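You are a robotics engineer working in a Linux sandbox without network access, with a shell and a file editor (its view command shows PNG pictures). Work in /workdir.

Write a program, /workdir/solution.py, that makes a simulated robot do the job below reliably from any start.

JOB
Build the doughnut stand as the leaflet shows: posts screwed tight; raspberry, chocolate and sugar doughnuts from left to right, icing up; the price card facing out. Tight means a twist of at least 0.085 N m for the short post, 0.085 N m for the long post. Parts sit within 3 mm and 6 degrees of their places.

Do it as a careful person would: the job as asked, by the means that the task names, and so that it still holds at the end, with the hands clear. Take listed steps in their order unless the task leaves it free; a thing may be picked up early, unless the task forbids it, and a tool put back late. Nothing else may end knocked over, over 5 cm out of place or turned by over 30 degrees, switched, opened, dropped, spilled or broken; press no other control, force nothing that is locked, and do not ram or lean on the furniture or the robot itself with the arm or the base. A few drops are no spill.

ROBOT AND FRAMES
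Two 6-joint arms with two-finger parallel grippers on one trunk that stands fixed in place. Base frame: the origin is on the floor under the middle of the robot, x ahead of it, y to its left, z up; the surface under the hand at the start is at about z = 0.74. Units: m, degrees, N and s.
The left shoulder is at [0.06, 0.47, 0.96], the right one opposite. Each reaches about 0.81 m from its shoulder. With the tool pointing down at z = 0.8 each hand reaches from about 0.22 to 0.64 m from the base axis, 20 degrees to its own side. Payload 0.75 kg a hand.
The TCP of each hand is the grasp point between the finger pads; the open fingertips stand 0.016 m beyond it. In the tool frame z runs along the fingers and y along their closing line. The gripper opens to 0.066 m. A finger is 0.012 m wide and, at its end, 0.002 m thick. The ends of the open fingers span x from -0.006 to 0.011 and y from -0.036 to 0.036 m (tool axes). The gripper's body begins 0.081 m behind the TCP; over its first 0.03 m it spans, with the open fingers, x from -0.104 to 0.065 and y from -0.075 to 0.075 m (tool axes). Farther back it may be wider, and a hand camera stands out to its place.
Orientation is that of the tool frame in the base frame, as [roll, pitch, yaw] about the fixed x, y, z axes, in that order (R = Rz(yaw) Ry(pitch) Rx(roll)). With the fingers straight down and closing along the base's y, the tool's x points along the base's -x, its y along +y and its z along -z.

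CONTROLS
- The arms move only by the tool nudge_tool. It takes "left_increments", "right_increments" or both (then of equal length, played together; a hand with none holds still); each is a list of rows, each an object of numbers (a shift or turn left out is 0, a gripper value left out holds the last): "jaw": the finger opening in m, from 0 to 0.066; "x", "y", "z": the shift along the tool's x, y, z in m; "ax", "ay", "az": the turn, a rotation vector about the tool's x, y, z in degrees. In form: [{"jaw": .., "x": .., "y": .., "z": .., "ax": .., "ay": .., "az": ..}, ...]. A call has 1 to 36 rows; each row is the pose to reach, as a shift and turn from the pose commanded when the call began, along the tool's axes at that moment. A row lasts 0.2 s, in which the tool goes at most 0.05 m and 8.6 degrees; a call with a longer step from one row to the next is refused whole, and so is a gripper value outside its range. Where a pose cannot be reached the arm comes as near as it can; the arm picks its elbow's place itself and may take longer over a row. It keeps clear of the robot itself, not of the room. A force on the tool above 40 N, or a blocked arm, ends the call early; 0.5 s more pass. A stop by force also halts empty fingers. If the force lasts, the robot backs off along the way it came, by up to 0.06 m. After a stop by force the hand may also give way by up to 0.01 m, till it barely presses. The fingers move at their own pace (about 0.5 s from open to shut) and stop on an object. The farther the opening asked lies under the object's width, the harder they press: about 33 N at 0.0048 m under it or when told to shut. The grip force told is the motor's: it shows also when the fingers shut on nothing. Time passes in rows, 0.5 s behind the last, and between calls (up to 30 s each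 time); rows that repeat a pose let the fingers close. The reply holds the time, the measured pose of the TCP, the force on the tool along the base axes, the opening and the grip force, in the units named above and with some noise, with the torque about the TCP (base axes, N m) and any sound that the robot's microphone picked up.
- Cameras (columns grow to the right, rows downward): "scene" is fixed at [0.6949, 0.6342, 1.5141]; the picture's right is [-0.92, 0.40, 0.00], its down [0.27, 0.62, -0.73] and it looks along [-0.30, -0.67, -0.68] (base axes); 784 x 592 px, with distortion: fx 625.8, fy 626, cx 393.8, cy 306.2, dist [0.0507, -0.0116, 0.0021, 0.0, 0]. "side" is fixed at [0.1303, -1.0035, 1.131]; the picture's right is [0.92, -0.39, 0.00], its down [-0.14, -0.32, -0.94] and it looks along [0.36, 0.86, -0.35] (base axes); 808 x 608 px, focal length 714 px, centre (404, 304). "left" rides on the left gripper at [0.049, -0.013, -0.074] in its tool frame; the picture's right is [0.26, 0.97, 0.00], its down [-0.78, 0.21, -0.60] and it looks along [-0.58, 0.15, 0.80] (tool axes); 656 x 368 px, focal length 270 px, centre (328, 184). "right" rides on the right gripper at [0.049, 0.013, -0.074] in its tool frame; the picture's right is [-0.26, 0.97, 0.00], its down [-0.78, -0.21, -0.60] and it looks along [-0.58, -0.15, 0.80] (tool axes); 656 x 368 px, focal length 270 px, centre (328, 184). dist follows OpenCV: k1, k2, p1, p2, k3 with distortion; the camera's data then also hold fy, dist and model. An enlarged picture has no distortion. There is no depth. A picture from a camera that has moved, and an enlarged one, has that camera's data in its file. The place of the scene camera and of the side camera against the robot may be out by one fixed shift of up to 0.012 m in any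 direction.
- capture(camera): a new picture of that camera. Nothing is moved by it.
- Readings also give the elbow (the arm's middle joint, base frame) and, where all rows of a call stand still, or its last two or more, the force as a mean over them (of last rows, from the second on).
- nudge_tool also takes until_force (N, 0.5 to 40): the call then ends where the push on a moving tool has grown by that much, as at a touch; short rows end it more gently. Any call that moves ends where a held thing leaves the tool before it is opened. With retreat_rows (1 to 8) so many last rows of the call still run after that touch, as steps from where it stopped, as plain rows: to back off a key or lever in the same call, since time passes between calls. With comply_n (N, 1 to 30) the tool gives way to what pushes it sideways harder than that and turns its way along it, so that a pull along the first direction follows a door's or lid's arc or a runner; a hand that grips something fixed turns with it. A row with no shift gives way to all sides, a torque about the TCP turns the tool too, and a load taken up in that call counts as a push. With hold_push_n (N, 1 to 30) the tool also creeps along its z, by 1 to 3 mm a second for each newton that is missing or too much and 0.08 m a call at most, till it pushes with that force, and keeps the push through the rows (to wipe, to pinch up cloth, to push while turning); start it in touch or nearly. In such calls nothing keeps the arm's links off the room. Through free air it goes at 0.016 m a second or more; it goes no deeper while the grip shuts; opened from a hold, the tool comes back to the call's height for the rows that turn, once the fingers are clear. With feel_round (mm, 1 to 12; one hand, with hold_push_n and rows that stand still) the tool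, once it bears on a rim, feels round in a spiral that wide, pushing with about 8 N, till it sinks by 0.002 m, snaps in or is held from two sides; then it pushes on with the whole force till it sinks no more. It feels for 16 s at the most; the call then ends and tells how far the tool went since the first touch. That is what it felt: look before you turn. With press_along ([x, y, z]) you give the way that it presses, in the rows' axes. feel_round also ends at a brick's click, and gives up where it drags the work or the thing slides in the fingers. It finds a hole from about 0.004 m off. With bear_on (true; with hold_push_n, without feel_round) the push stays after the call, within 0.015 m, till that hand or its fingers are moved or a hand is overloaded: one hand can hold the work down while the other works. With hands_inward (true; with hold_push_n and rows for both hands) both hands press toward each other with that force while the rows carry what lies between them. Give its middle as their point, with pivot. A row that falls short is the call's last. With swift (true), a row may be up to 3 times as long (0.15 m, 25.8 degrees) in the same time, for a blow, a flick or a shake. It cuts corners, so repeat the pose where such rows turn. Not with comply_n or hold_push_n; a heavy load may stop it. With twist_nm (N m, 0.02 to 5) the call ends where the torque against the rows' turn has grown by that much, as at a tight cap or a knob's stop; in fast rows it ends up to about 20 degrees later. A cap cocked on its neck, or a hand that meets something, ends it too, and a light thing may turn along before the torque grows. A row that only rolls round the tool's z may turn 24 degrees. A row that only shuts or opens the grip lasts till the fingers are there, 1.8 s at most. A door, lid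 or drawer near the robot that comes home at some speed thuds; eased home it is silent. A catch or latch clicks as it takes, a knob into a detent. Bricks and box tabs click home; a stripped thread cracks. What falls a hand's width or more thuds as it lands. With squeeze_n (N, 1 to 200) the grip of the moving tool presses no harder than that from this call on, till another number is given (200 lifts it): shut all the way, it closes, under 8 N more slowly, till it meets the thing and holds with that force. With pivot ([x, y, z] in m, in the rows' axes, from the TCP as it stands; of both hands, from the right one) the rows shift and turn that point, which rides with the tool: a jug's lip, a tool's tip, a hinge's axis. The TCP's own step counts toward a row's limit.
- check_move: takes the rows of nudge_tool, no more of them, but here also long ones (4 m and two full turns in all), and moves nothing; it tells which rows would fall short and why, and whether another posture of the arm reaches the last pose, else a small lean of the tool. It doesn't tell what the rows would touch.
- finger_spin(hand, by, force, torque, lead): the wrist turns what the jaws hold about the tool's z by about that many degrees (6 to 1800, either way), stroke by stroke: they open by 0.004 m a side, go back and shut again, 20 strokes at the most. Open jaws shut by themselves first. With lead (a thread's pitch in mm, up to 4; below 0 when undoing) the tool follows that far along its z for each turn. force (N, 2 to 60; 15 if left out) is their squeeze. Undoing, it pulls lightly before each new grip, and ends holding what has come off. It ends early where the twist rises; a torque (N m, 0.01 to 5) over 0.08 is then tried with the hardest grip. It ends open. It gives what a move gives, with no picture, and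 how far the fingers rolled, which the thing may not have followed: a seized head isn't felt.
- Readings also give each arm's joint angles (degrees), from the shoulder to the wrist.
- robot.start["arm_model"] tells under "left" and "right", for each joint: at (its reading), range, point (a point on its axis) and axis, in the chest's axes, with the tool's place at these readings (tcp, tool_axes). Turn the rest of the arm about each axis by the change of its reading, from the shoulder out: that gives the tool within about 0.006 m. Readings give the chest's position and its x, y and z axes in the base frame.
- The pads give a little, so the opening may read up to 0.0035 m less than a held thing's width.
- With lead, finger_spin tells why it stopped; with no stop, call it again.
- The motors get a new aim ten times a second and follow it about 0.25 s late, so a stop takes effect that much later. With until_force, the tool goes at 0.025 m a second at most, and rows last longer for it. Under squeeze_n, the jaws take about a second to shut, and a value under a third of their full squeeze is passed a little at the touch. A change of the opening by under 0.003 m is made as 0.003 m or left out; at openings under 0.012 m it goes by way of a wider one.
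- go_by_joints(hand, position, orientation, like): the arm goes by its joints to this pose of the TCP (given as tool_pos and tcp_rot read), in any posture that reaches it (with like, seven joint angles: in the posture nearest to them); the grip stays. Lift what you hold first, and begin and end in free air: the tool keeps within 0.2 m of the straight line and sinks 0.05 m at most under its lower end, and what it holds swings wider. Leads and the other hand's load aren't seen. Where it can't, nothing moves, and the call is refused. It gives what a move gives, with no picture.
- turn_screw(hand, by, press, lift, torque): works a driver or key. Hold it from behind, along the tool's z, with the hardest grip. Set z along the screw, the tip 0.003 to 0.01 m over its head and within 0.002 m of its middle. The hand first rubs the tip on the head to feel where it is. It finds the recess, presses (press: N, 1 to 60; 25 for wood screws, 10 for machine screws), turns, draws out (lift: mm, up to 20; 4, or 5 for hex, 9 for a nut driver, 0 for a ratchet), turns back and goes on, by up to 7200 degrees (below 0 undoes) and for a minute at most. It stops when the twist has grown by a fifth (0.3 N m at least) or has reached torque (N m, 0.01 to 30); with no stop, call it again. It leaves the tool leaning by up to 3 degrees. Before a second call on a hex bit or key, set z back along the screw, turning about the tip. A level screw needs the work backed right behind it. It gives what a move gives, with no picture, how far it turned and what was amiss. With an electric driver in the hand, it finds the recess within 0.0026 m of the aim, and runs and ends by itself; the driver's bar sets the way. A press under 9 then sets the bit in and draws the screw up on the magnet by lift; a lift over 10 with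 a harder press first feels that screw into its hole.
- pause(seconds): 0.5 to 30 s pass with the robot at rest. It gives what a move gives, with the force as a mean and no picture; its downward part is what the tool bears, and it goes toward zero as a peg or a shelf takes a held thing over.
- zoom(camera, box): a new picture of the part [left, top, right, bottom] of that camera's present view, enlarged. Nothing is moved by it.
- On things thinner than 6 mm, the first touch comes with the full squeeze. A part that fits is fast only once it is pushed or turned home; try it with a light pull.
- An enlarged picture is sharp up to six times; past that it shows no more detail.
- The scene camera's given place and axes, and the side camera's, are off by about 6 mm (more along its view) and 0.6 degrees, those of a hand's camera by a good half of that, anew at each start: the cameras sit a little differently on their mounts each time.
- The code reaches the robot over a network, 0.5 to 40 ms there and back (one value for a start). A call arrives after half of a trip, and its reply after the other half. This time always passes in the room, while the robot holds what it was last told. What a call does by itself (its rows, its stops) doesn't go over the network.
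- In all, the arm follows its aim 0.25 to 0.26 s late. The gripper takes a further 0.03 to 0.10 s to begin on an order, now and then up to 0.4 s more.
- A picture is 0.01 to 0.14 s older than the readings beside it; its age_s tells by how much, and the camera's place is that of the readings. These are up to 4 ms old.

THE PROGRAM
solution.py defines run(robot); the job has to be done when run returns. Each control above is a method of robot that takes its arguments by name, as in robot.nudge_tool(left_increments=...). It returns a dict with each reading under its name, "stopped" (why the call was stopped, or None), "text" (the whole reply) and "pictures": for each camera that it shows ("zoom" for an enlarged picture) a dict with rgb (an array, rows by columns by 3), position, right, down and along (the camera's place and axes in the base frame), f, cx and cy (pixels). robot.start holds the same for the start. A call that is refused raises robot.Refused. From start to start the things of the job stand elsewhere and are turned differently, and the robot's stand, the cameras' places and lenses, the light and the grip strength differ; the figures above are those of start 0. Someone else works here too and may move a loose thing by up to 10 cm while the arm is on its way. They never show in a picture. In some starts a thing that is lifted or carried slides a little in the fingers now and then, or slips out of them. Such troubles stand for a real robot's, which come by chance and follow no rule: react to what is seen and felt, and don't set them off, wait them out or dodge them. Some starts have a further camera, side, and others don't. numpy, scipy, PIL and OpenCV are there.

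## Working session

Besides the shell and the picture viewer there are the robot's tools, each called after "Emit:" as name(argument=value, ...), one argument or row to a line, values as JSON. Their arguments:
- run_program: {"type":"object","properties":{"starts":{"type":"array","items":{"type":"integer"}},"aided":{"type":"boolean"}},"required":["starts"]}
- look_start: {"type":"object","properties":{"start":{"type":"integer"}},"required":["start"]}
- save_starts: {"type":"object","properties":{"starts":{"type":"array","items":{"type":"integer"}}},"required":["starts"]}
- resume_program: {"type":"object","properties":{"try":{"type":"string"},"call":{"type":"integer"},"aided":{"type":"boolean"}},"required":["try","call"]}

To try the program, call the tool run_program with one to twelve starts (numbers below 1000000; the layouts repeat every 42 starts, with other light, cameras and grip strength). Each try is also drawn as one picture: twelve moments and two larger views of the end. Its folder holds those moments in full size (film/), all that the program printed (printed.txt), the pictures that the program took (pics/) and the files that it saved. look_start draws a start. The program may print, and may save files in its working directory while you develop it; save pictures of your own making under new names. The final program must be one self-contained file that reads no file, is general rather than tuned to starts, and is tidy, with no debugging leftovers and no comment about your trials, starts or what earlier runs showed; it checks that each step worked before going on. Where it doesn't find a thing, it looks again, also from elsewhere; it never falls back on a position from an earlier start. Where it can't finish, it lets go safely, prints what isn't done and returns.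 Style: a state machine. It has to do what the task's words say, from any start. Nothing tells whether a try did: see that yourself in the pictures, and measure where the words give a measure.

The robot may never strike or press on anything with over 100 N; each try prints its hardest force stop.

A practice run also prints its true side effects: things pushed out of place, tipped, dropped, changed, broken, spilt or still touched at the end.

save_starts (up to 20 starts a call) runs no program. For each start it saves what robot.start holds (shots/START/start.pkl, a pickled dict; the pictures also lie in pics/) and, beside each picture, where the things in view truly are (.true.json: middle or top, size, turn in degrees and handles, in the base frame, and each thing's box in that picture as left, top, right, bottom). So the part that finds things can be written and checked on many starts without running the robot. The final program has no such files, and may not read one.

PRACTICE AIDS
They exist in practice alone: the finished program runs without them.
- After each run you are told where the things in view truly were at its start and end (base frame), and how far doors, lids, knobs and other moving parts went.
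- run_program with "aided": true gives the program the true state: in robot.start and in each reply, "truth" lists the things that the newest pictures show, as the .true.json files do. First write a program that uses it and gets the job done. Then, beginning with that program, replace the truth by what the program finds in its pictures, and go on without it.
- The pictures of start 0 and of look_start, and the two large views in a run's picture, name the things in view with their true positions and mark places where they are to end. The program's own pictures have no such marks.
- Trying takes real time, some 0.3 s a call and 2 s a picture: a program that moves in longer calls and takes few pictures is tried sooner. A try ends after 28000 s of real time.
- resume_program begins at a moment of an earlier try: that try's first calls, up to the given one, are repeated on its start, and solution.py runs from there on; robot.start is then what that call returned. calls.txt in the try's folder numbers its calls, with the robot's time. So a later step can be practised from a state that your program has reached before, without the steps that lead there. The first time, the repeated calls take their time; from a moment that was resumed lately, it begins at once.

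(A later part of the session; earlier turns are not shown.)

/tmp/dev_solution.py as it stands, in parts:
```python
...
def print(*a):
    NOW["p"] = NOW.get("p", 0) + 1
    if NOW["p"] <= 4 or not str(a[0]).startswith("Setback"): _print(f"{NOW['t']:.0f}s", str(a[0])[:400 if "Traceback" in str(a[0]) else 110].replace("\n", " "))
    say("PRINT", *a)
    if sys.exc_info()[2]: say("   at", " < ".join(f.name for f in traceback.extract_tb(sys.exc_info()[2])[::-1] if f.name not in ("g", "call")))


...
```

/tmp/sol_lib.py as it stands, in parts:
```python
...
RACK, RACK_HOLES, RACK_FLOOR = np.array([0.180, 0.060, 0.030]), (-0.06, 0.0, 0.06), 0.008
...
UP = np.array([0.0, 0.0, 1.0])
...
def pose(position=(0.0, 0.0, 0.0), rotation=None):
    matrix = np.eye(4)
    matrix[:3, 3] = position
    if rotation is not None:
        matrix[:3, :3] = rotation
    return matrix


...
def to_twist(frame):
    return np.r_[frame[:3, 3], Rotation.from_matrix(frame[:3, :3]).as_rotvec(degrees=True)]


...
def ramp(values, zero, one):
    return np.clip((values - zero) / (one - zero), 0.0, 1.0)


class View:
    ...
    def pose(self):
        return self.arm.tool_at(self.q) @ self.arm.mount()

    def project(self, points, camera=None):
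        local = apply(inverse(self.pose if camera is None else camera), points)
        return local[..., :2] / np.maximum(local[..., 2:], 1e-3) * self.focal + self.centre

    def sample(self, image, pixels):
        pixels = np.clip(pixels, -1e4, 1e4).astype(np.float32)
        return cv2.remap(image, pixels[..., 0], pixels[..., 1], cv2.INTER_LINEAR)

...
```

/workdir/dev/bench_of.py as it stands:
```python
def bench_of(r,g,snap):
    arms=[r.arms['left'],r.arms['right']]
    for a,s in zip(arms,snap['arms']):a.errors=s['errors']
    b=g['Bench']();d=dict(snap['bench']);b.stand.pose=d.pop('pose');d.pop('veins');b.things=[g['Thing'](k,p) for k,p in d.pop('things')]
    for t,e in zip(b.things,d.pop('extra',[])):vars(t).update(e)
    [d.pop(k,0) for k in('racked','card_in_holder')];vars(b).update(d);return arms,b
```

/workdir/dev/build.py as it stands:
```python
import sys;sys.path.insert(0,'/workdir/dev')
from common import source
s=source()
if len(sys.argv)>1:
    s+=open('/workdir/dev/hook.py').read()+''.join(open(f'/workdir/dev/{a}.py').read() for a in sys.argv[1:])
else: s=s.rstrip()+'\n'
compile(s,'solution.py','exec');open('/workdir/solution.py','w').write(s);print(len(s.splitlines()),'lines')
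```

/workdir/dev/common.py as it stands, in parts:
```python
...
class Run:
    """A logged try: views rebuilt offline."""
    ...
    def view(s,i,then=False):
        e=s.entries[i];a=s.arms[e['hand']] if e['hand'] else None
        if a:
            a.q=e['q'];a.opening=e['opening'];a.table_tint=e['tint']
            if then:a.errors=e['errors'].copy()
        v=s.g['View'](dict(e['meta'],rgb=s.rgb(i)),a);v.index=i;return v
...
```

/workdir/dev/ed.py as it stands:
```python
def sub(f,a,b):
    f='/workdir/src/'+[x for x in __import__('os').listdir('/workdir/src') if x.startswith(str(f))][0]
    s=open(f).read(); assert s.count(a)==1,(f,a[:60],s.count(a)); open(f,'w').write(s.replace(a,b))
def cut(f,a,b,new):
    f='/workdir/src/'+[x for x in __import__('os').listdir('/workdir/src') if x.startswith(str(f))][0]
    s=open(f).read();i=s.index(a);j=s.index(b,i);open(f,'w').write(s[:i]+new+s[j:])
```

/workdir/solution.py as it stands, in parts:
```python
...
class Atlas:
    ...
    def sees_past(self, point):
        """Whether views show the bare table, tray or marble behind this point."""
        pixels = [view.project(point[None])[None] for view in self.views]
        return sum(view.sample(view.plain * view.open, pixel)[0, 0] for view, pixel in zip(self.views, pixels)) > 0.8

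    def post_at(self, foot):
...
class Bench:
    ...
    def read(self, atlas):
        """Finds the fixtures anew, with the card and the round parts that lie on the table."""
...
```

```bash
cd /workdir/dev; grep -n "def survey" -A48 ../src/70_skills.py; cat > t111.py <<'E'
from t52 import *
r=Run('049_start42',globals())
sn=[n for n in r.notes if n['what']=='snap']
print([n['call'] for n in sn][:10])
s=sn[1]
arms,b=bench_of(r,globals(),s)
print([(t.kind,(t.place*1e3).round()) for t in b.things if 'post' in t.kind],to_twist(b.rack))
idx=list(range(0,9))+list(range(17,26))+[34,35,36]
views=[r.view(i) for i in idx]
for x in RACK_HOLES:
    foot=(b.rack@pose((x,0,RACK_FLOOR)))[:3,3]
    for h in(0.068,0.096):
        p=foot+h*UP
        print(x,h,[(v.index,round(float(v.sample(v.plain*v.open,v.project(p[None])[None])[0,0]),2),v.project(p[None]).round().astype(int).tolist()[0]) for v in views if v.sample(v.open,v.project(p[None])[None])[0,0]>0])
E
python3 t111.py
```

```text
62:    def survey(self, shift):
63-        """Looks the whole table over with both hands, calibrating them the first time."""
64-        views = []
65-        for arm in self.arms:
66-            self.use(arm)
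67-            if arm.jaw < 0.06:
68-                self.park(arm)
69-                arm.grip(WIDE_OPEN)
70-            for x, y in SURVEY_SPOTS:
71-                views += self.look_at((x + shift[0], -arm.side * y + shift[1], TABLE), 0.38, [BLANKET])
72-            if arm not in self.stand.tips:
73-                views += self.calibrate(views)
74-        atlas, bench = Atlas(views), self.bench
75-        if bench.holder is not None:
76-            self.find_base(self.stand.pose, atlas)
77-        bench.read(atlas)
78-        if not all(bench.twists):
79-            for place in [bench.rack[:3, 3]] + [self.stand.place(STUDS[1])] * all(bench.built):
80-                views += self.look_around(place + 0.06 * UP, 0.24, [BLANKET], tilt=20)
81-            bench.read_posts(Atlas(views))
82-        if bench.unchecked is not None:
83-            self.read_stack(bench.unchecked)
84-        for thing in bench.parts():
85-            doubtful = thing.kind == OVERTURNED or any(flat_distance(thing.place, place) < 0.07 for place in self.mishaps)
86-            if thing.is_round and (doubtful or not bench.lies_flat(thing)) and not self.study(thing) and doubtful:
87-                bench.things.remove(thing)
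88-        self.search(views)
89-
90-    def search(self, views):
91-        """Seeks the parts that are missing, with a closer look at the base, the last mishaps' places and the posts."""
92-        bench = self.bench
93-        kinds = [kind for kind in ("disc", *POST_LENGTHS, OVERTURNED) if bench.missing(kind)]
94-        for place in [self.stand.pose[:3, 3], *self.mishaps] if kinds else ():
95-            views = views + self.look_around(place, 0.27, [BLANKET], tilt=0)
96-        for kind in kinds:
97-            for _ in range(bench.missing(kind)):
98-                if not any(self.study(thing) and bench.adopt(thing) for thing in bench.seek(kind, views)):
99-                    break
100-        for stud in range(3) if bench.missing(OVERTURNED) and all(bench.twists) else ():
101-            self.read_stack(stud)
102-
103-    def note_mishap(self):
104-        self.mishaps = self.mishaps[-1:] + [np.r_[apply(self.arm.tool, 0.02 * UP)[:2], TABLE + 0.02]]
105-
106-    def study(self, thing):
107-        """Finds from several sides how a part lies that may lean on something; tells whether it shows clearly."""
108-        views = self.look_around(thing.middle, 0.2)
109-        found, support = thing.fit_fallen(views)
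110-        if support < LEAST_SUPPORT:
[121, 138, 171, 185, 217, 247, 265, 303, 372, 400]
[('short post', array([426., 333., 746.])), ('short post', array([435., 274., 746.]))] [  0.43   0.27   0.74  -0.     0.   -81.99]
-0.06 0.068 [(4, 0.0, [329, 42]), (5, 0.0, [395, 175]), (23, 0.0, [439, 314]), (34, 0.0, [374, 164]), (35, 0.0, [402, 105]), (36, 0.0, [352, 48])]
-0.06 0.096 [(4, 0.0, [331, 41]), (23, 0.0, [445, 330]), (34, 0.0, [366, 185]), (35, 0.0, [404, 132]), (36, 0.0, [366, 69])]
0.0 0.068 [(4, 0.0, [270, 59]), (5, 0.0, [351, 198]), (23, 0.0, [411, 298]), (34, 0.0, [322, 117]), (35, 0.0, [328, 122]), (36, 0.0, [334, 122])]
0.0 0.096 [(4, 0.0, [266, 60]), (5, 0.94, [355, 210]), (23, 0.7, [415, 315]), (34, 1.0, [309, 134]), (35, 1.0, [324, 148]), (36, 1.0, [344, 145])]
0.06 0.068 [(4, 0.0, [213, 75]), (5, 0.0, [311, 219]), (6, 0.0, [535, 54]), (23, 0.0, [381, 282]), (25, 0.0, [655, 21]), (34, 0.0, [264, 63]), (35, 0.0, [267, 136]), (36, 0.0, [322, 172])]
0.06 0.096 [(4, 0.0, [202, 78]), (5, 1.0, [311, 232]), (6, 1.0, [558, 55]), (23, 1.0, [384, 298]), (34, 1.0, [244, 76]), (35, 1.0, [259, 161]), (36, 1.0, [329, 194])]
```

```bash
cd /workdir/dev; sed -n 1,40p ../runs/049_start42/trace.txt | cut -c1-260; cat >> t111.py <<'E'
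for s in sn[:3]:
    print(s['call'],[(k,(p[:3,3]*1e3).round().tolist()) for k,p in s['bench']['things']], to_twist(s['bench']['rack']))
E
python3 t111.py | tail -3
```

```text
0s c0 v-1 survey
28s c21 v8 calibrate
65s c38 v16 calibrated 8 [ 0.  -0.2  0.5 -0.3 -0.2 -0.9  0.3  0.1 -0.1  0.4  0.9  0.4  0.4 -0.2 -0.2]
99s c58 v25 calibrate
143s c76 v33 calibrated 15 [ 0.2  0.6 -0.6  0.4 -0.6  0.8 -0.1 -0.5 -0.1  0.2 -1.1  0.6  1.8  0.2  0.2]
143s c76 v33 bench {'disc': 3, 'card': 1, 'raspberry': 3, 'chocolate': 4, 'sugar': 3, 'overturned doughnut': 0, 'short post': 0, 'long post': 0} base [435.7 -54.4] -78
169s c84 v36 posts ['short post', 'short post'] [[], [], []]
183s c91 v39 study True raspberry [ 292.2 -549.1  756.3] lean 5 to -76 {'name': 'mini raspberry doughnut', 'centre': [0.283, -0.552, 0.754], 'size': [0.056, 0.053, 0.021], 'yaw': -113.0, 'tilt': 9, 'foot_top_z': [0.738, 0.77]}
196s c97 v42 study True raspberry [ 661.1 -338.1  753.3] lean 4 to -20 {'name': 'mini raspberry doughnut', 'centre': [0.653, -0.346, 0.75], 'size': [0.056, 0.053, 0.021], 'yaw': 78.0, 'tilt': 0, 'foot_top_z': [0.74, 0.761]}
208s c103 v45 seek long post [array([ 424., -364.,  761.]), array([ 428., -364.,  749.]), array([ 412., -364.,  775.])]
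222s c109 v48 study False long post [ 424. -364.  761.] lean 90 to -108 {'name': 'mini chocolate doughnut', 'centre': [0.412, -0.334, 0.756], 'size': [0.056, 0.053, 0.021], 'yaw': 128.0, 'tilt': 0, 'foot_top_z': [0.746, 0.767]}
233s c115 v51 study False long post [ 428. -364.  749.] lean 90 to -108 {'name': 'mini chocolate doughnut', 'centre': [0.412, -0.334, 0.756], 'size': [0.056, 0.053, 0.021], 'yaw': 128.0, 'tilt': 0, 'foot_top_z': [0.746, 0.767]}
245s c121 v54 study False long post [ 412. -364.  775.] lean 90 to -80 {'name': 'mini chocolate doughnut', 'centre': [0.412, -0.334, 0.756], 'size': [0.056, 0.053, 0.021], 'yaw': 128.0, 'tilt': 0, 'foot_top_z': [0.746, 0.767]}
245s c121 v54 == call 121 PLACE_BASE
245s c121 v54 ferry
252s c123 v55 pick right disc [292.  64. 740.] tilt 10 az 50
255s c125 v56    fit disc  [ 0.9  1.9 -0.1 -0.   0.   0. ] s0.91
257s c127 v57    fit disc  [-0.1 -0.1 -0.1  0.   0.  -0. ] s0.90
263s c132 v58    held disc [-0.8 -0.1  1.1] [ 0.2  0.2 -0. ] s1.00
263s c132 v58    picked True 0.0567 32.8
263s c132 v58 set_down [ 288. -200.  740.]
270s c136 v58    press 0.2 of 0.0 [ 0.4 -0.8]
273s c138 v58 == call 138 PLACE_BASE
273s c138 v58 drag right [-70.7  70.7   0. ] tilt 20
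276s c140 v59    veins 0 [0. 0. 0. 0.]
276s c140 v59    outlines s0.24 [ 0.6  0.  -0.   0. ]
278s c142 v60    veins 0 [0. 0. 0. 0.]
278s c142 v60    outlines s0.97 [-0.5  0.4 -1.2  0.1]
304s c166 v60    hauled [397.3   9.9 791.4] [5.6, -12.9, 8.0] 0.0053
307s c169 v60 find_base
310s c171 v61    outlines s0.99 [ 2.9 -0.7 -0.7  8.2]
310s c171 v61    veins 0 [0. 0. 0. 0.]
310s c171 v61    base [377.2   0.2] -63
310s c171 v61 == call 171 PLACE_BASE
310s c171 v61 drag left [-17.3  10.    0. ] tilt 0
321s c174 v62    veins 71 [ 0.2  0.1  0.1 -0.1]
329s c180 v62    hauled [340.2  89.2 787.1] [8.5, -10.4, -9.2] 0.0053
332s c183 v62 find_base
336s c185 v63    outlines s1.00 [0.5 0.7 1.2 0.6]
336s c185 v63    veins 205 [ 0.2  0.1 -0.7 -0.1]
121 [('chocolate', [332.0, -432.0, 746.0]), ('raspberry', [292.0, -548.0, 746.0]), ('chocolate', [496.0, -504.0, 746.0]), ('sugar', [412.0, -496.0, 746.0]), ('sugar', [580.0, -508.0, 746.0]), ('disc', [572.0, 40.0, 740.0]), ('raspberry', [416.0, -412.0, 746.0]), ('disc', [292.0, 64.0, 740.0]), ('sugar', [500.0, -416.0, 746.0]), ('chocolate', [424.0, -328.0, 746.0]), ('chocolate', [504.0, -332.0, 746.0]), ('raspberry', [660.0, -338.0, 743.0]), ('disc', [320.0, 368.0, 740.0]), ('card', [296.0, 260.0, 752.0]), ('short post', [426.0, 333.0, 746.0]), ('short post', [435.0, 274.0, 746.0])] [  0.43   0.27   0.74  -0.     0.   -81.99]
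138 [('disc', [288.0, -201.0, 740.0]), ('chocolate', [332.0, -432.0, 746.0]), ('raspberry', [292.0, -548.0, 746.0]), ('chocolate', [496.0, -504.0, 746.0]), ('sugar', [412.0, -496.0, 746.0]), ('sugar', [580.0, -508.0, 746.0]), ('disc', [572.0, 40.0, 740.0]), ('raspberry', [416.0, -412.0, 746.0]), ('sugar', [500.0, -416.0, 746.0]), ('chocolate', [424.0, -328.0, 746.0]), ('chocolate', [504.0, -332.0, 746.0]), ('raspberry', [660.0, -338.0, 743.0]), ('disc', [320.0, 368.0, 740.0]), ('card', [296.0, 260.0, 752.0]), ('short post', [426.0, 333.0, 746.0]), ('short post', [435.0, 274.0, 746.0])] [  0.43   0.27   0.74  -0.     0.   -81.99]
171 [('disc', [288.0, -201.0, 740.0]), ('chocolate', [332.0, -432.0, 746.0]), ('raspberry', [292.0, -548.0, 746.0]), ('chocolate', [496.0, -504.0, 746.0]), ('sugar', [412.0, -496.0, 746.0]), ('sugar', [580.0, -508.0, 746.0]), ('disc', [572.0, 40.0, 740.0]), ('raspberry', [416.0, -412.0, 746.0]), ('sugar', [500.0, -416.0, 746.0]), ('chocolate', [424.0, -328.0, 746.0]), ('chocolate', [504.0, -332.0, 746.0]), ('raspberry', [660.0, -338.0, 743.0]), ('disc', [320.0, 368.0, 740.0]), ('card', [296.0, 260.0, 752.0]), ('short post', [426.0, 333.0, 746.0]), ('short post', [435.0, 274.0, 746.0])] [  0.43   0.27   0.74  -0.     0.   -81.99]
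```

```bash
cd /workdir/dev; cat > t111.py <<'E'
from t52 import *
r=Run('049_start42',globals())
sn=[n for n in r.notes if n['what']=='snap']
s=sn[0]
arms,b=bench_of(r,globals(),s)
views=[r.view(i) for i in range(37)]
for a,x in zip(arms,s['arms']):a.errors=x['errors']
ims=[]
for x in RACK_HOLES:
    foot=(b.rack@pose((x,0,RACK_FLOOR)))[:3,3]
    for h in(0.068,0.096):
        p=foot+h*UP
        print(x,h,[(v.index,round(float(v.sample(v.plain*v.open,v.project(p[None])[None])[0,0]),2),round(float(np.linalg.norm(v.pose[:3,3]-p)),2)) for v in views if v.sample(v.open,v.project(p[None])[None])[0,0]>0])
E
python3 t111.py; sed -n 1,61p ../src/70_skills.py
```

```text
-0.06 0.068 [(4, 0.0, 0.29), (5, 0.0, 0.34), (23, 0.0, 0.51), (27, 0.0, 0.58), (31, 0.0, 0.63), (32, 0.0, 0.61), (34, 0.0, 0.24), (35, 0.0, 0.22), (36, 0.0, 0.2)]
-0.06 0.096 [(4, 0.0, 0.27), (23, 0.0, 0.5), (27, 0.0, 0.56), (31, 0.0, 0.62), (32, 0.85, 0.6), (34, 0.0, 0.22), (35, 0.0, 0.2), (36, 0.0, 0.18)]
0.0 0.068 [(4, 0.0, 0.3), (5, 0.0, 0.34), (23, 0.0, 0.47), (27, 0.0, 0.53), (28, 0.0, 0.56), (31, 0.0, 0.57), (32, 0.0, 0.56), (34, 0.0, 0.23), (35, 0.0, 0.23), (36, 0.0, 0.23)]
0.0 0.096 [(4, 0.0, 0.27), (5, 0.94, 0.32), (23, 0.7, 0.45), (27, 1.0, 0.51), (28, 0.0, 0.55), (31, 0.0, 0.56), (32, 1.0, 0.55), (34, 1.0, 0.21), (35, 1.0, 0.21), (36, 1.0, 0.21)]
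0.06 0.068 [(4, 0.0, 0.31), (5, 0.0, 0.35), (6, 0.0, 0.37), (9, 0.0, 0.18), (10, 0.0, 0.28), (13, 0.0, 0.29), (23, 0.0, 0.44), (25, 0.0, 0.4), (27, 0.0, 0.48), (28, 0.0, 0.51), (31, 0.0, 0.52), (32, 1.0, 0.5), (34, 0.0, 0.23), (35, 0.0, 0.25), (36, 0.0, 0.27)]
0.06 0.096 [(4, 0.0, 0.29), (5, 1.0, 0.33), (6, 1.0, 0.35), (9, 0.0, 0.15), (23, 1.0, 0.42), (27, 1.0, 0.46), (28, 1.0, 0.5), (31, 0.88, 0.51), (32, 1.0, 0.49), (34, 1.0, 0.21), (35, 1.0, 0.24), (36, 1.0, 0.25)]
# ---------------------------------------------------------------- looking, taking and putting
HOVER, CARD_HOVER = 0.035, 0.033
LEAST_SUPPORT = 0.45                    # the share of a part's outline that has to show where it is thought to be
PECKS = 0.001 * np.array([0.0, 1.4, -1.4, 0.0, 2.8, -2.8, 0.7, -0.7, 4.2, -4.2])
CARD_TRIES = 0.001 * np.array([(0.0, 1.5), (0.0, 2.5), (0.8, 2.0), (-0.8, 2.0),     # beside the slot, and beyond its end
                               (1.6, 1.5), (-1.6, 1.5), (0.4, 3.0), (-0.4, 3.0)])
TIPPING_TILT, TIPPING_HEIGHT = -55, 0.056
TIGHT, POST_SQUEEZE = 0.085, 30         # N m, N
PROOF_TWISTS = 10 * (TIGHT,) + 3 * (0.07,) + 3 * (0.055,)   # a weak grip slips before the wrist feels the whole twist


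class Fitter:
    """The two arms at the bench, and the moves that the job is made of."""

    def __init__(self, robot):
        self.arms = [Arm(robot, "left"), Arm(robot, "right")]
        self.bench = Bench()
        self.stand = self.bench.stand
        self.arm = self.arms[0]     # the arm at work; the other one is parked
        self.thing = None           # the part in its hand
        self.held = None            # that part's pose in the tool frame
        self.mishaps = []           # the last places where the hand lost, missed or tipped a part

    # ---- getting about
    def park(self, arm):
        place = np.r_[arm.shoulder[:2] + (0.20, -0.10 * arm.side), 1.05]
        goal = arm.joints_for(pose(place, tool_rotation(-20 * arm.side)))
        if np.abs(goal - arm.q).max() > 6:
            travel(arm, goal, self.bench.obstacles() + [BLANKET], 0.22)

    def use(self, arm):
        for other in self.arms:
            if other is not arm:
                self.park(other)
        self.arm = arm

    def go(self, tool):
        travel(self.arm, self.arm.joints_for(tool), self.bench.obstacles())

    def back_off(self, way, most):
        """Draws the hand back the given way, as far as the arm can."""
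        for distance in np.arange(most, 0.005, -0.01):
            path = self.arm.line_path(self.arm.tool, shifted(self.arm.tool, distance * way), 0.03)
            if path is not None:
                return self.arm.follow(path, learn=False)

    def look_at(self, target, distance, cover=(), **how):
        """A list with the view of the target from this far off, or an empty one if the arm cannot get there."""
        obstacles = self.bench.obstacles() + list(cover)
        goal = viewpoint(self.arm, np.asarray(target), distance, obstacles, **how)
        if goal is None:
            return []
        travel(self.arm, goal, obstacles)
        return [self.arm.look()]

    def look_around(self, target, distance, cover=(), tilt=10):
        """Views of the target from up to three sides."""
        self.use(nearest_arm(self.arms, target))
        return [view for turn in (-60, 0, 60) for view in self.look_at(target, distance, cover, turn=turn, least_tilt=tilt)]

    # ---- finding things
```

```bash
cd /workdir/dev; cat > t112.py <<'E'
from t52 import *
import sys
for path in sorted(glob.glob('/workdir/runs/04[1-59]_*')+glob.glob('/workdir/runs/03[79]_*')):
    try:
        r=Run(path,globals())
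        s=[n for n in r.notes if n['what']=='snap'][0]
    except Exception as e: continue
    if not r.entries or r.entries[0]['tag']!='survey': continue
    arms,b=bench_of(r,globals(),s)
    idx=[]
    for e in r.entries:
        if e['tag'] not in('survey','calibrate'):break
        idx.append(e['index'])
    views=[r.view(i) for i in idx]
    for a,x in zip(arms,s['arms']):a.errors=x['errors']
    old,new=[],[]
    for x in RACK_HOLES:
        foot=(b.rack@pose((x,0,RACK_FLOOR)))[:3,3]
        for h in(0.068,0.096):
            p=foot+h*UP
            v_=np.array([(v.sample(v.plain*v.open,v.project(p[None])[None])[0,0],np.linalg.norm(v.pose[:3,3]-p)) for v in views])
            old.append(v_[:,0].sum());new.append((v_[:,0]*ramp(v_[:,1],0.48,0.32)).sum())
    print(os.path.basename(path),len(idx),np.round(old,1),np.round(new,1),flush=True)
E
timeout 550 python3 t112.py
```

```text
037_start1 34 [0.  0.  0.  5.3 0.  8.2] [0.  0.  0.  2.1 0.  2.9]
037_start12 34 [0.  0.  0.  4.9 0.  3.4] [0.  0.  0.  2.1 0.  2. ]
037_start13 34 [0.  0.  0.  7.5 0.  7.4] [0.  0.  0.  1.6 0.  2.9]
037_start18 34 [0.  0.  0.  4.6 0.  5. ] [0.  0.  0.  1.2 0.  2.4]
037_start19 34 [ 0.   0.   0.  11.2  0.  13.8] [0.  0.  0.  3.7 0.  5.6]
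037_start2 34 [ 0.  0.  0. 11.  0. 13.] [0.  0.  0.  4.5 0.  5.9]
037_start23 34 [0.  0.  0.  6.7 0.  5.1] [0.  0.  0.  3.3 0.  3. ]
037_start27 34 [ 0.   0.   0.   7.   0.  12.8] [0.  0.  0.  3.3 0.  4.7]
039_start13 37 [ 0.   0.   0.  10.4  0.   9.1] [0.  0.  0.  4.4 0.  4.7]
039_start14 37 [0.  0.  0.  6.5 0.  9.9] [0.  0.  0.  4.9 0.  6.9]
039_start20 37 [ 0.   0.   0.  11.5  0.  15. ] [0.  0.  0.  6.  0.  8.1]
039_start27 37 [ 0.   0.   0.   9.3  0.  15.2] [0.  0.  0.  5.6 0.  7.7]
039_start28 37 [ 0.   0.   0.  13.2  0.  16. ] [0.  0.  0.  6.9 0.  9.5]
039_start30 37 [ 0.   0.   0.  12.2  0.   9.6] [0.  0.  0.  7.1 0.  5.9]
039_start31 37 [ 0.   0.   0.  10.   0.  11.5] [0.  0.  0.  5.9 0.  8.5]
039_start5 37 [ 0.   0.   0.   8.8  0.  13.6] [0.  0.  0.  4.9 0.  6.1]
041_start50 37 [ 0.   0.   0.   9.1  0.  15.2] [0.  0.  0.  3.6 0.  6.7]
041_start51 37 [ 0.   0.   0.   6.2  0.  11. ] [0.  0.  0.  2.2 0.  5.3]
041_start52 37 [0.  0.  0.  2.  0.  9.8] [0.  0.  0.  2.  0.  5.7]
041_start63 37 [ 0.   0.   0.   7.9  0.  15.6] [0.  0.  0.  3.  0.  7.8]
045_start102 37 [0.  0.  0.  6.8 0.  6.1] [0.  0.  0.  3.3 0.  3.5]
045_start42 37 [ 0.   0.5  0.   6.7  0.7 10. ] [0.  0.  0.  4.1 0.  5.2]
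045_start50 37 [ 0.   0.   0.   8.8  0.  15.5] [0.  0.  0.  3.3 0.  6.7]
045_start56 37 [0.  0.  0.  7.2 0.  9.7] [0.  0.  0.  4.3 0.  6.6]
045_start60 37 [0.  0.  0.  6.3 0.  5.3] [0.  0.  0.  3.3 0.  3.5]
045_start64 37 [ 0.   0.   0.  11.8  0.  15.7] [0.  0.  0.  5.1 0.  6.6]
045_start70 37 [ 0.   0.   0.  12.5  0.  17.6] [ 0.  0.  0.  6.  0. 10.]
045_start90 37 [0.  0.  0.  4.1 0.  6.8] [0.  0.  0.  2.1 0.  4.5]
049_start42 37 [0.  0.9 0.  6.6 1.  9.9] [0.  0.  0.  4.1 0.  5.2]
049_start45 37 [0.  0.  0.  6.2 0.  7. ] [0.  0.  0.  3.8 0.  4.3]
049_start46 37 [ 0.   0.   0.   8.1  0.  14.7] [0.  0.  0.  5.  0.  7.5]
049_start48 37 [0.  0.  0.  4.6 0.  8.9] [0.  0.  0.  2.  0.  4.5]
049_start49 36 [ 0.  0.  0.  8.  0. 11.] [0.  0.  0.  2.8 0.  4.6]
049_start53 37 [0.  0.  0.  3.4 0.  9.7] [0.  0.  0.  2.3 0.  6.9]
049_start56 37 [0.  0.  0.  7.4 0.  8.8] [0.  0.  0.  4.5 0.  5.8]
049_start57 37 [ 0.   0.   0.  12.1  0.  14.2] [0.  0.  0.  4.7 0.  6.4]
```

```bash
cd /workdir/dev; cat > e.py <<'E'
from ed import *
sub(45,'''        """Whether views show the bare table, tray or marble behind this point."""
        pixels = [view.project(point[None])[None] for view in self.views]
        return sum(view.sample(view.plain * view.open, pixel)[0, 0] for view, pixel in zip(self.views, pixels)) > 0.8
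''','''        """Whether views from near by show the bare table, tray or marble behind this point."""
        return sum(view.sample(view.plain * view.open, view.project(point[None])[None])[0, 0]
                   * ramp(np.linalg.norm(view.pose[:3, 3] - point), 0.48, 0.32) for view in self.views) > 0.8
''')
E
python3 e.py; cd ..; python3 dev/build.py none; wc solution.py; python3 -c "import ast;ast.parse(open('solution.py').read())"
```

```text
2858 lines
  2858  17134 146057 solution.py
```

Emit:
run_program(
  starts=[42,72,44,47,54,55,58,59],
  aided=true,
)

```text
start 42: the program ran to its end; ended at 1839 s after 1139 calls; force stops 0; side effects: none; picture: runs/054_start42/film.png
truly, at the start (base frame, m): marble stand base middle [0.43, -0.06, 0.762], turned -79.0 degrees; price card middle [0.292, 0.256, 0.775], turned -67.0 degrees; slate disc middle [0.318, 0.363, 0.744], turned -24.0 degrees; mini raspberry doughnut middle [0.407, -0.419, 0.756], turned 86.0 degrees; mini raspberry doughnut middle [0.653, -0.346, 0.75], turned 78.0 degrees; mini raspberry doughnut middle [0.283, -0.552, 0.754], turned -113.0 degrees; slate disc middle [0.572, 0.033, 0.744], turned 9.0 degrees; mini chocolate doughnut middle [0.322, -0.436, 0.756], turned 80.0 degrees; mini chocolate doughnut middle [0.497, -0.34, 0.756], turned -6.0 degrees; mini chocolate doughnut middle [0.486, -0.509, 0.756], turned 61.0 degrees; mini chocolate doughnut middle [0.412, -0.334, 0.756], turned 128.0 degrees; slate disc middle [0.289, 0.062, 0.744], turned -77.0 degrees; mini sugar doughnut middle [0.401, -0.503, 0.756], turned -165.0 degrees; mini sugar doughnut middle [0.57, -0.515, 0.756], turned -98.0 degrees; mini sugar doughnut middle [0.491, -0.424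, 0.756], turned -31.0 degrees; short post middle [0.433, 0.268, 0.79], turned -83.0 degrees
truly, at the end (base frame, m): marble stand base middle [0.361, 0.002, 0.762], turned -57.0 degrees; price card middle [0.321, -0.024, 0.791], turned -57.0 degrees; slate disc middle [0.335, 0.085, 0.772], turned -31.0 degrees; mini raspberry doughnut middle [0.334, 0.086, 0.808], turned 115.0 degrees; mini raspberry doughnut middle [0.334, 0.086, 0.787], turned 92.0 degrees; mini raspberry doughnut middle [0.334, 0.085, 0.829], turned 50.0 degrees; slate disc middle [0.425, -0.059, 0.772], turned 10.0 degrees; mini chocolate doughnut middle [0.379, 0.013, 0.85], turned 74.0 degrees; mini chocolate doughnut middle [0.38, 0.016, 0.808], turned 12.0 degrees; mini chocolate doughnut middle [0.38, 0.014, 0.829], turned 105.0 degrees; mini chocolate doughnut middle [0.382, 0.014, 0.787], turned -175.0 degrees; slate disc middle [0.38, 0.014, 0.772], turned -64.0 degrees; mini sugar doughnut middle [0.425, -0.059, 0.787], turned -61.0 degrees; mini sugar doughnut middle [0.427, -0.057, 0.808], turned 28.0 degrees; mini sugar doughnut middle [0.426, -0.058, 0.829], turned 52.0 degrees; short post middle [0.334, 0.085, 0.819], turned -151.0 degrees
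1538s Setback in DOUGHNUTS: the right arm was stopped: stopped in row 9 (right hand): the held thing left the tool; 
1839s The doughnut stand is built.
calls 1139 t 1838.6 views 205 cpu 90 MB 498

start 72: the program ran to its end; ended at 1633 s after 1074 calls; force stops 0; side effects: none; picture: runs/054_start72/film.png
truly, at the start (base frame, m): marble stand base middle [0.496, -0.066, 0.762], turned -175.0 degrees; price card middle [0.318, 0.318, 0.775], turned -55.0 degrees; slate disc middle [0.41, 0.478, 0.744], turned 62.0 degrees; mini raspberry doughnut middle [0.428, -0.298, 0.756], turned 86.0 degrees; mini raspberry doughnut middle [0.631, -0.321, 0.756], turned 159.0 degrees; mini raspberry doughnut middle [0.342, -0.525, 0.75], turned 87.0 degrees; slate disc middle [0.417, 0.168, 0.744], turned -166.0 degrees; mini chocolate doughnut middle [0.343, -0.291, 0.756], turned -73.0 degrees; mini chocolate doughnut middle [0.527, -0.205, 0.756], turned 120.0 degrees; mini chocolate doughnut middle [0.506, -0.389, 0.756], turned 61.0 degrees; mini chocolate doughnut middle [0.434, -0.213, 0.756], turned 128.0 degrees; slate disc middle [0.324, 0.09, 0.744], turned 67.0 degrees; mini sugar doughnut middle [0.422, -0.382, 0.756], turned -165.0 degrees; mini sugar doughnut middle [0.653, -0.501, 0.75], turned -158.0 degrees; mini sugar doughnut middle [0.513, -0.304, 0.756], turned -31.0 degrees; short post middle [0.556, 0.218, 0.79], turned -110.0 degrees
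truly, at the end (base frame, m): marble stand base middle [0.382, 0.04, 0.762], turned -127.0 degrees; price card middle [0.344, 0.07, 0.791], turned -127.0 degrees; slate disc middle [0.4, 0.027, 0.772], turned 5.0 degrees; mini raspberry doughnut middle [0.45, 0.094, 0.808], turned 19.0 degrees; mini raspberry doughnut middle [0.451, 0.096, 0.787], turned -143.0 degrees; mini raspberry doughnut middle [0.45, 0.094, 0.829], turned 21.0 degrees; slate disc middle [0.451, 0.096, 0.772], turned 147.0 degrees; mini chocolate doughnut middle [0.398, 0.026, 0.85], turned -41.0 degrees; mini chocolate doughnut middle [0.398, 0.027, 0.787], turned -180.0 degrees; mini chocolate doughnut middle [0.399, 0.028, 0.829], turned 95.0 degrees; mini chocolate doughnut middle [0.399, 0.026, 0.808], turned 168.0 degrees; slate disc middle [0.347, -0.04, 0.772], turned 59.0 degrees; mini sugar doughnut middle [0.347, -0.042, 0.808], turned -121.0 degrees; mini sugar doughnut middle [0.347, -0.041, 0.829], turned -94.0 degrees; mini sugar doughnut middle [0.348, -0.04, 0.787], turned 32.0 degrees; short post middle [0.45, 0.095, 0.819], turned -162.0 degrees
1633s The doughnut stand is built.
calls 1074 t 1633.0 views 176 cpu 93 MB 496

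start 44: the program ran to its end; ended at 1942 s after 1269 calls; force stops 0; side effects: none; picture: runs/054_start44/film.png
truly, at the start (base frame, m): marble stand base middle [0.555, -0.068, 0.762], turned 82.0 degrees; price card middle [0.289, 0.238, 0.775], turned -103.0 degrees; slate disc middle [0.336, 0.082, 0.744], turned -154.0 degrees; mini raspberry doughnut middle [0.402, -0.399, 0.756], turned 85.0 degrees; mini raspberry doughnut middle [0.607, -0.439, 0.756], turned 170.0 degrees; mini raspberry doughnut middle [0.292, -0.539, 0.753], turned -75.0 degrees; slate disc middle [0.456, 0.287, 0.744], turned -85.0 degrees; mini chocolate doughnut middle [0.318, -0.392, 0.756], turned -74.0 degrees; mini chocolate doughnut middle [0.494, -0.321, 0.756], turned -7.0 degrees; mini chocolate doughnut middle [0.48, -0.491, 0.756], turned 60.0 degrees; mini chocolate doughnut middle [0.409, -0.314, 0.756], turned 127.0 degrees; slate disc middle [0.415, 0.396, 0.744], turned -167.0 degrees; mini sugar doughnut middle [0.394, -0.527, 0.756], turned -79.0 degrees; mini sugar doughnut middle [0.587, -0.543, 0.756], turned 42.0 degrees; mini sugar doughnut middle [0.487, -0.406, 0.756], turned -32.0 degrees; short post middle [0.621, 0.241, 0.79], turned -101.0 degrees
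truly, at the end (base frame, m): marble stand base middle [0.411, 0.093, 0.762], turned 60.0 degrees; price card middle [0.452, 0.069, 0.791], turned 60.0 degrees; slate disc middle [0.35, 0.03, 0.772], turned -114.0 degrees; mini raspberry doughnut middle [0.35, 0.03, 0.829], turned 124.0 degrees; mini raspberry doughnut middle [0.35, 0.03, 0.787], turned -127.0 degrees; mini raspberry doughnut middle [0.349, 0.029, 0.808], turned 73.0 degrees; slate disc middle [0.435, 0.178, 0.772], turned -76.0 degrees; mini chocolate doughnut middle [0.393, 0.104, 0.808], turned 5.0 degrees; mini chocolate doughnut middle [0.394, 0.105, 0.829], turned 13.0 degrees; mini chocolate doughnut middle [0.392, 0.103, 0.85], turned 170.0 degrees; mini chocolate doughnut middle [0.393, 0.104, 0.787], turned -166.0 degrees; slate disc middle [0.393, 0.103, 0.772], turned 153.0 degrees; mini sugar doughnut middle [0.434, 0.179, 0.829], turned 30.0 degrees; mini sugar doughnut middle [0.434, 0.178, 0.808], turned 166.0 degrees; mini sugar doughnut middle [0.435, 0.178, 0.787], turned 52.0 degrees; short post middle [0.35, 0.03, 0.819], turned -131.0 degrees
1207s Setback in CENTRE: the left arm was stopped: stopped in row 2 (left hand): the held thing left the tool; the c
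1942s The doughnut stand is built.
calls 1269 t 1942.2 views 223 cpu 108 MB 559

start 47: the program ran to its end; ended at 1646 s after 1045 calls; force stops 0; side effects: none; picture: runs/054_start47/film.png
truly, at the start (base frame, m): marble stand base middle [0.427, 0.074, 0.762], turned -59.0 degrees; price card middle [0.357, 0.316, 0.775], turned -105.0 degrees; slate disc middle [0.513, 0.502, 0.744], turned 26.0 degrees; mini raspberry doughnut middle [0.472, -0.222, 0.756], turned 90.0 degrees; mini raspberry doughnut middle [0.706, -0.252, 0.752], turned -166.0 degrees; mini raspberry doughnut middle [0.399, -0.4, 0.75], turned -65.0 degrees; slate disc middle [0.411, 0.495, 0.744], turned -145.0 degrees; mini chocolate doughnut middle [0.387, -0.223, 0.756], turned -69.0 degrees; mini chocolate doughnut middle [0.557, -0.137, 0.756], turned -2.0 degrees; mini chocolate doughnut middle [0.557, -0.307, 0.756], turned 65.0 degrees; mini chocolate doughnut middle [0.472, -0.137, 0.756], turned 132.0 degrees; slate disc middle [0.615, 0.152, 0.744], turned 87.0 degrees; mini sugar doughnut middle [0.472, -0.307, 0.756], turned -161.0 degrees; mini sugar doughnut middle [0.688, -0.355, 0.754], turned -101.0 degrees; mini sugar doughnut middle [0.557, -0.222, 0.756], turned -27.0 degrees; short post middle [0.606, 0.375, 0.79], turned -91.0 degrees
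truly, at the end (base frame, m): marble stand base middle [0.357, 0.061, 0.762], turned -87.0 degrees; price card middle [0.31, 0.06, 0.791], turned -87.0 degrees; slate disc middle [0.376, 0.148, 0.772], turned -41.0 degrees; mini raspberry doughnut middle [0.375, 0.149, 0.787], turned 99.0 degrees; mini raspberry doughnut middle [0.374, 0.148, 0.829], turned -121.0 degrees; mini raspberry doughnut middle [0.376, 0.148, 0.808], turned -154.0 degrees; slate disc middle [0.38, 0.062, 0.772], turned -170.0 degrees; mini chocolate doughnut middle [0.38, 0.062, 0.85], turned -76.0 degrees; mini chocolate doughnut middle [0.379, 0.063, 0.808], turned 17.0 degrees; mini chocolate doughnut middle [0.379, 0.062, 0.829], turned 108.0 degrees; mini chocolate doughnut middle [0.379, 0.063, 0.787], turned 154.0 degrees; slate disc middle [0.384, -0.022, 0.772], turned 54.0 degrees; mini sugar doughnut middle [0.384, -0.022, 0.787], turned -119.0 degrees; mini sugar doughnut middle [0.383, -0.024, 0.829], turned -69.0 degrees; mini sugar doughnut middle [0.384, -0.022, 0.808], turned 16.0 degrees; short post middle [0.375, 0.147, 0.819], turned -179.0 degrees
292s Setback in DISCS: the disc is not where it was
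1646s The doughnut stand is built.
calls 1045 t 1646.0 views 204 cpu 85 MB 496

start 54: the program ran to its end; ended at 1769 s after 1128 calls; force stops 0; side effects: none; picture: runs/054_start54/film.png
truly, at the start (base frame, m): marble stand base middle [0.474, 0.026, 0.762], turned 93.0 degrees; price card middle [0.361, 0.228, 0.775], turned -99.0 degrees; slate disc middle [0.349, 0.076, 0.744], turned -79.0 degrees; mini raspberry doughnut middle [0.47, -0.322, 0.756], turned 102.0 degrees; mini raspberry doughnut middle [0.649, -0.254, 0.756], turned -104.0 degrees; mini raspberry doughnut middle [0.342, -0.499, 0.75], turned 170.0 degrees; slate disc middle [0.663, -0.086, 0.744], turned -143.0 degrees; mini chocolate doughnut middle [0.387, -0.34, 0.756], turned -57.0 degrees; mini chocolate doughnut middle [0.535, -0.22, 0.756], turned 10.0 degrees; mini chocolate doughnut middle [0.572, -0.386, 0.756], turned 77.0 degrees; mini chocolate doughnut middle [0.452, -0.239, 0.756], turned 144.0 degrees; slate disc middle [0.692, 0.301, 0.744], turned -41.0 degrees; mini sugar doughnut middle [0.489, -0.405, 0.756], turned -149.0 degrees; mini sugar doughnut middle [0.693, -0.412, 0.754], turned -95.0 degrees; mini sugar doughnut middle [0.553, -0.303, 0.756], turned -15.0 degrees; short post middle [0.553, 0.281, 0.79], turned -123.0 degrees
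truly, at the end (base frame, m): marble stand base middle [0.355, 0.033, 0.762], turned 91.0 degrees; price card middle [0.403, 0.035, 0.791], turned 91.0 degrees; slate disc middle [0.335, -0.053, 0.772], turned 22.0 degrees; mini raspberry doughnut middle [0.334, -0.053, 0.808], turned 103.0 degrees; mini raspberry doughnut middle [0.334, -0.051, 0.829], turned -62.0 degrees; mini raspberry doughnut middle [0.335, -0.053, 0.787], turned -128.0 degrees; slate disc middle [0.332, 0.117, 0.772], turned -138.0 degrees; mini chocolate doughnut middle [0.333, 0.032, 0.808], turned -11.0 degrees; mini chocolate doughnut middle [0.334, 0.034, 0.85], turned -6.0 degrees; mini chocolate doughnut middle [0.334, 0.034, 0.829], turned 110.0 degrees; mini chocolate doughnut middle [0.331, 0.032, 0.787], turned 175.0 degrees; slate disc middle [0.333, 0.032, 0.772], turned -69.0 degrees; mini sugar doughnut middle [0.331, 0.117, 0.808], turned 125.0 degrees; mini sugar doughnut middle [0.332, 0.117, 0.829], turned -13.0 degrees; mini sugar doughnut middle [0.332, 0.117, 0.787], turned 17.0 degrees; short post middle [0.335, -0.052, 0.819], turned -135.0 degrees
659s Setback in POSTS: the left arm was stopped: stopped in row 18 (left hand): the held thing left the tool; the c
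1769s The doughnut stand is built.
calls 1128 t 1769.4 views 200 cpu 100 MB 497

start 55: the program ran to its end; ended at 1780 s after 1162 calls; force stops 0; side effects: none; picture: runs/054_start55/film.png
truly, at the start (base frame, m): marble stand base middle [0.356, 0.068, 0.762], turned -75.0 degrees; price card middle [0.296, 0.378, 0.775], turned -70.0 degrees; slate disc middle [0.42, 0.302, 0.744], turned 117.0 degrees; mini raspberry doughnut middle [0.433, -0.242, 0.756], turned 91.0 degrees; mini raspberry doughnut middle [0.657, -0.228, 0.754], turned 167.0 degrees; mini raspberry doughnut middle [0.338, -0.366, 0.756], turned 134.0 degrees; slate disc middle [0.408, 0.421, 0.744], turned -113.0 degrees; mini chocolate doughnut middle [0.348, -0.243, 0.756], turned -68.0 degrees; mini chocolate doughnut middle [0.516, -0.156, 0.756], turned -1.0 degrees; mini chocolate doughnut middle [0.519, -0.326, 0.756], turned 66.0 degrees; mini chocolate doughnut middle [0.431, -0.157, 0.756], turned 133.0 degrees; slate disc middle [0.622, 0.057, 0.744], turned -148.0 degrees; mini sugar doughnut middle [0.434, -0.327, 0.756], turned -160.0 degrees; mini sugar doughnut middle [0.735, -0.21, 0.75], turned -92.0 degrees; mini sugar doughnut middle [0.518, -0.241, 0.756], turned -26.0 degrees; short post middle [0.603, 0.253, 0.79], turned -127.0 degrees
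truly, at the end (base frame, m): marble stand base middle [0.344, 0.091, 0.762], turned -71.0 degrees; price card middle [0.296, 0.378, 0.775], turned -70.0 degrees; slate disc middle [0.365, 0.097, 0.772], turned -34.0 degrees; mini raspberry doughnut middle [0.337, 0.178, 0.787], turned -157.0 degrees; mini raspberry doughnut middle [0.337, 0.178, 0.808], turned 56.0 degrees; mini raspberry doughnut middle [0.342, -0.365, 0.756], turned 134.0 degrees; slate disc middle [0.337, 0.178, 0.772], turned -144.0 degrees; mini chocolate doughnut middle [0.351, -0.241, 0.756], turned -68.0 degrees; mini chocolate doughnut middle [0.52, -0.154, 0.756], turned -1.0 degrees; mini chocolate doughnut middle [0.522, -0.324, 0.756], turned 66.0 degrees; mini chocolate doughnut middle [0.435, -0.155, 0.756], turned 133.0 degrees; slate disc middle [0.392, 0.017, 0.772], turned -169.0 degrees; mini sugar doughnut middle [0.437, -0.325, 0.756], turned -160.0 degrees; mini sugar doughnut middle [0.735, -0.21, 0.75], turned -92.0 degrees; mini sugar doughnut middle [0.521, -0.239, 0.756], turned -26.0 degrees; short post middle [0.392, 0.018, 0.819], turned -97.0 degrees
1028s Setback in DOUGHNUTS: no raspberry can be brought to the stand
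1102s Setback in DOUGHNUTS: no raspberry can be brought to the stand
1176s Setback in DOUGHNUTS: no raspberry can be brought to the stand
1253s Setback in DOUGHNUTS: no raspberry can be brought to the stand
1780s Not done: 1 raspberry doughnuts are not on their post. Not done: 4 chocolate doughnuts are not on their post. 
calls 1162 t 1780.4 views 328 cpu 126 MB 522

start 58: the program ran to its end; ended at 2265 s after 1520 calls; force stops 0; side effects: none; picture: runs/054_start58/film.png
truly, at the start (base frame, m): marble stand base middle [0.494, -0.027, 0.762], turned -160.0 degrees; price card middle [0.345, 0.389, 0.775], turned -60.0 degrees; slate disc middle [0.457, 0.174, 0.744], turned -19.0 degrees; mini raspberry doughnut middle [0.428, -0.315, 0.756], turned 100.0 degrees; mini raspberry doughnut middle [0.608, -0.271, 0.756], turned 14.0 degrees; mini raspberry doughnut middle [0.301, -0.482, 0.75], turned -1.0 degrees; slate disc middle [0.466, 0.336, 0.744], turned -113.0 degrees; mini chocolate doughnut middle [0.344, -0.33, 0.756], turned -59.0 degrees; mini chocolate doughnut middle [0.496, -0.216, 0.756], turned 8.0 degrees; mini chocolate doughnut middle [0.527, -0.383, 0.756], turned 75.0 degrees; mini chocolate doughnut middle [0.413, -0.231, 0.756], turned 142.0 degrees; slate disc middle [0.339, 0.201, 0.744], turned -54.0 degrees; mini sugar doughnut middle [0.443, -0.398, 0.756], turned -151.0 degrees; mini sugar doughnut middle [0.627, -0.346, 0.756], turned 177.0 degrees; mini sugar doughnut middle [0.511, -0.3, 0.756], turned -17.0 degrees; short post middle [0.601, 0.236, 0.79], turned -81.0 degrees
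truly, at the end (base frame, m): marble stand base middle [0.403, 0.056, 0.762], turned -137.0 degrees; price card middle [0.37, 0.091, 0.791], turned -137.0 degrees; slate disc middle [0.417, 0.04, 0.772], turned -34.0 degrees; mini raspberry doughnut middle [0.481, 0.097, 0.787], turned 116.0 degrees; mini raspberry doughnut middle [0.478, 0.096, 0.808], turned 89.0 degrees; mini raspberry doughnut middle [0.48, 0.098, 0.829], turned 61.0 degrees; slate disc middle [0.356, -0.019, 0.772], turned -90.0 degrees; mini chocolate doughnut middle [0.418, 0.041, 0.85], turned 93.0 degrees; mini chocolate doughnut middle [0.417, 0.041, 0.808], turned 32.0 degrees; mini chocolate doughnut middle [0.417, 0.041, 0.787], turned 154.0 degrees; mini chocolate doughnut middle [0.417, 0.04, 0.829], turned -174.0 degrees; slate disc middle [0.481, 0.098, 0.772], turned -121.0 degrees; mini sugar doughnut middle [0.355, -0.019, 0.787], turned -76.0 degrees; mini sugar doughnut middle [0.355, -0.019, 0.829], turned -139.0 degrees; mini sugar doughnut middle [0.356, -0.018, 0.808], turned 17.0 degrees; short post middle [0.48, 0.098, 0.819], turned -170.0 degrees
1500s Setback in CARD: no card can be brought to the stand
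1575s Setback in CARD: the card is not where it was
1651s Setback in CARD: the card is not where it was
1728s Setback in CARD: the card is not where it was
2265s Not done: the price card is not in its slot. Not done: the last inspection.
calls 1520 t 2265.1 views 378 cpu 111 MB 526

start 59: the program ran to its end; ended at 1495 s after 958 calls; force stops 0; side effects: none; picture: runs/054_start59/film.png
truly, at the start (base frame, m): marble stand base middle [0.419, 0.044, 0.762], turned -81.0 degrees; price card middle [0.305, 0.318, 0.775], turned -77.0 degrees; slate disc middle [0.469, 0.344, 0.744], turned -114.0 degrees; mini raspberry doughnut middle [0.403, -0.322, 0.756], turned 102.0 degrees; mini raspberry doughnut middle [0.606, -0.285, 0.756], turned 12.0 degrees; mini raspberry doughnut middle [0.315, -0.452, 0.756], turned 67.0 degrees; slate disc middle [0.599, 0.484, 0.744], turned 54.0 degrees; mini chocolate doughnut middle [0.32, -0.34, 0.756], turned -57.0 degrees; mini chocolate doughnut middle [0.469, -0.222, 0.756], turned 10.0 degrees; mini chocolate doughnut middle [0.503, -0.388, 0.756], turned 77.0 degrees; mini chocolate doughnut middle [0.386, -0.239, 0.756], turned 144.0 degrees; slate disc middle [0.562, 0.06, 0.744], turned -94.0 degrees; mini sugar doughnut middle [0.42, -0.406, 0.756], turned -149.0 degrees; mini sugar doughnut middle [0.635, -0.366, 0.755], turned 12.0 degrees; mini sugar doughnut middle [0.486, -0.305, 0.756], turned -15.0 degrees; short post middle [0.597, 0.312, 0.79], turned -84.0 degrees
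truly, at the end (base frame, m): marble stand base middle [0.383, 0.023, 0.762], turned -89.0 degrees; price card middle [0.336, 0.021, 0.791], turned -89.0 degrees; slate disc middle [0.406, 0.023, 0.772], turned -133.0 degrees; mini raspberry doughnut middle [0.403, 0.109, 0.787], turned 3.0 degrees; mini raspberry doughnut middle [0.402, 0.11, 0.829], turned -64.0 degrees; mini raspberry doughnut middle [0.402, 0.108, 0.808], turned 10.0 degrees; slate disc middle [0.404, 0.108, 0.772], turned 6.0 degrees; mini chocolate doughnut middle [0.405, 0.023, 0.85], turned 15.0 degrees; mini chocolate doughnut middle [0.406, 0.024, 0.829], turned 13.0 degrees; mini chocolate doughnut middle [0.406, 0.024, 0.787], turned 98.0 degrees; mini chocolate doughnut middle [0.405, 0.024, 0.808], turned 158.0 degrees; slate disc middle [0.407, -0.061, 0.772], turned -163.0 degrees; mini sugar doughnut middle [0.407, -0.063, 0.787], turned -97.0 degrees; mini sugar doughnut middle [0.408, -0.061, 0.829], turned 72.0 degrees; mini sugar doughnut middle [0.407, -0.062, 0.808], turned 26.0 degrees; short post middle [0.403, 0.108, 0.819], turned -103.0 degrees
1495s The doughnut stand is built.
calls 958 t 1495.1 views 166 cpu 82 MB 496
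```

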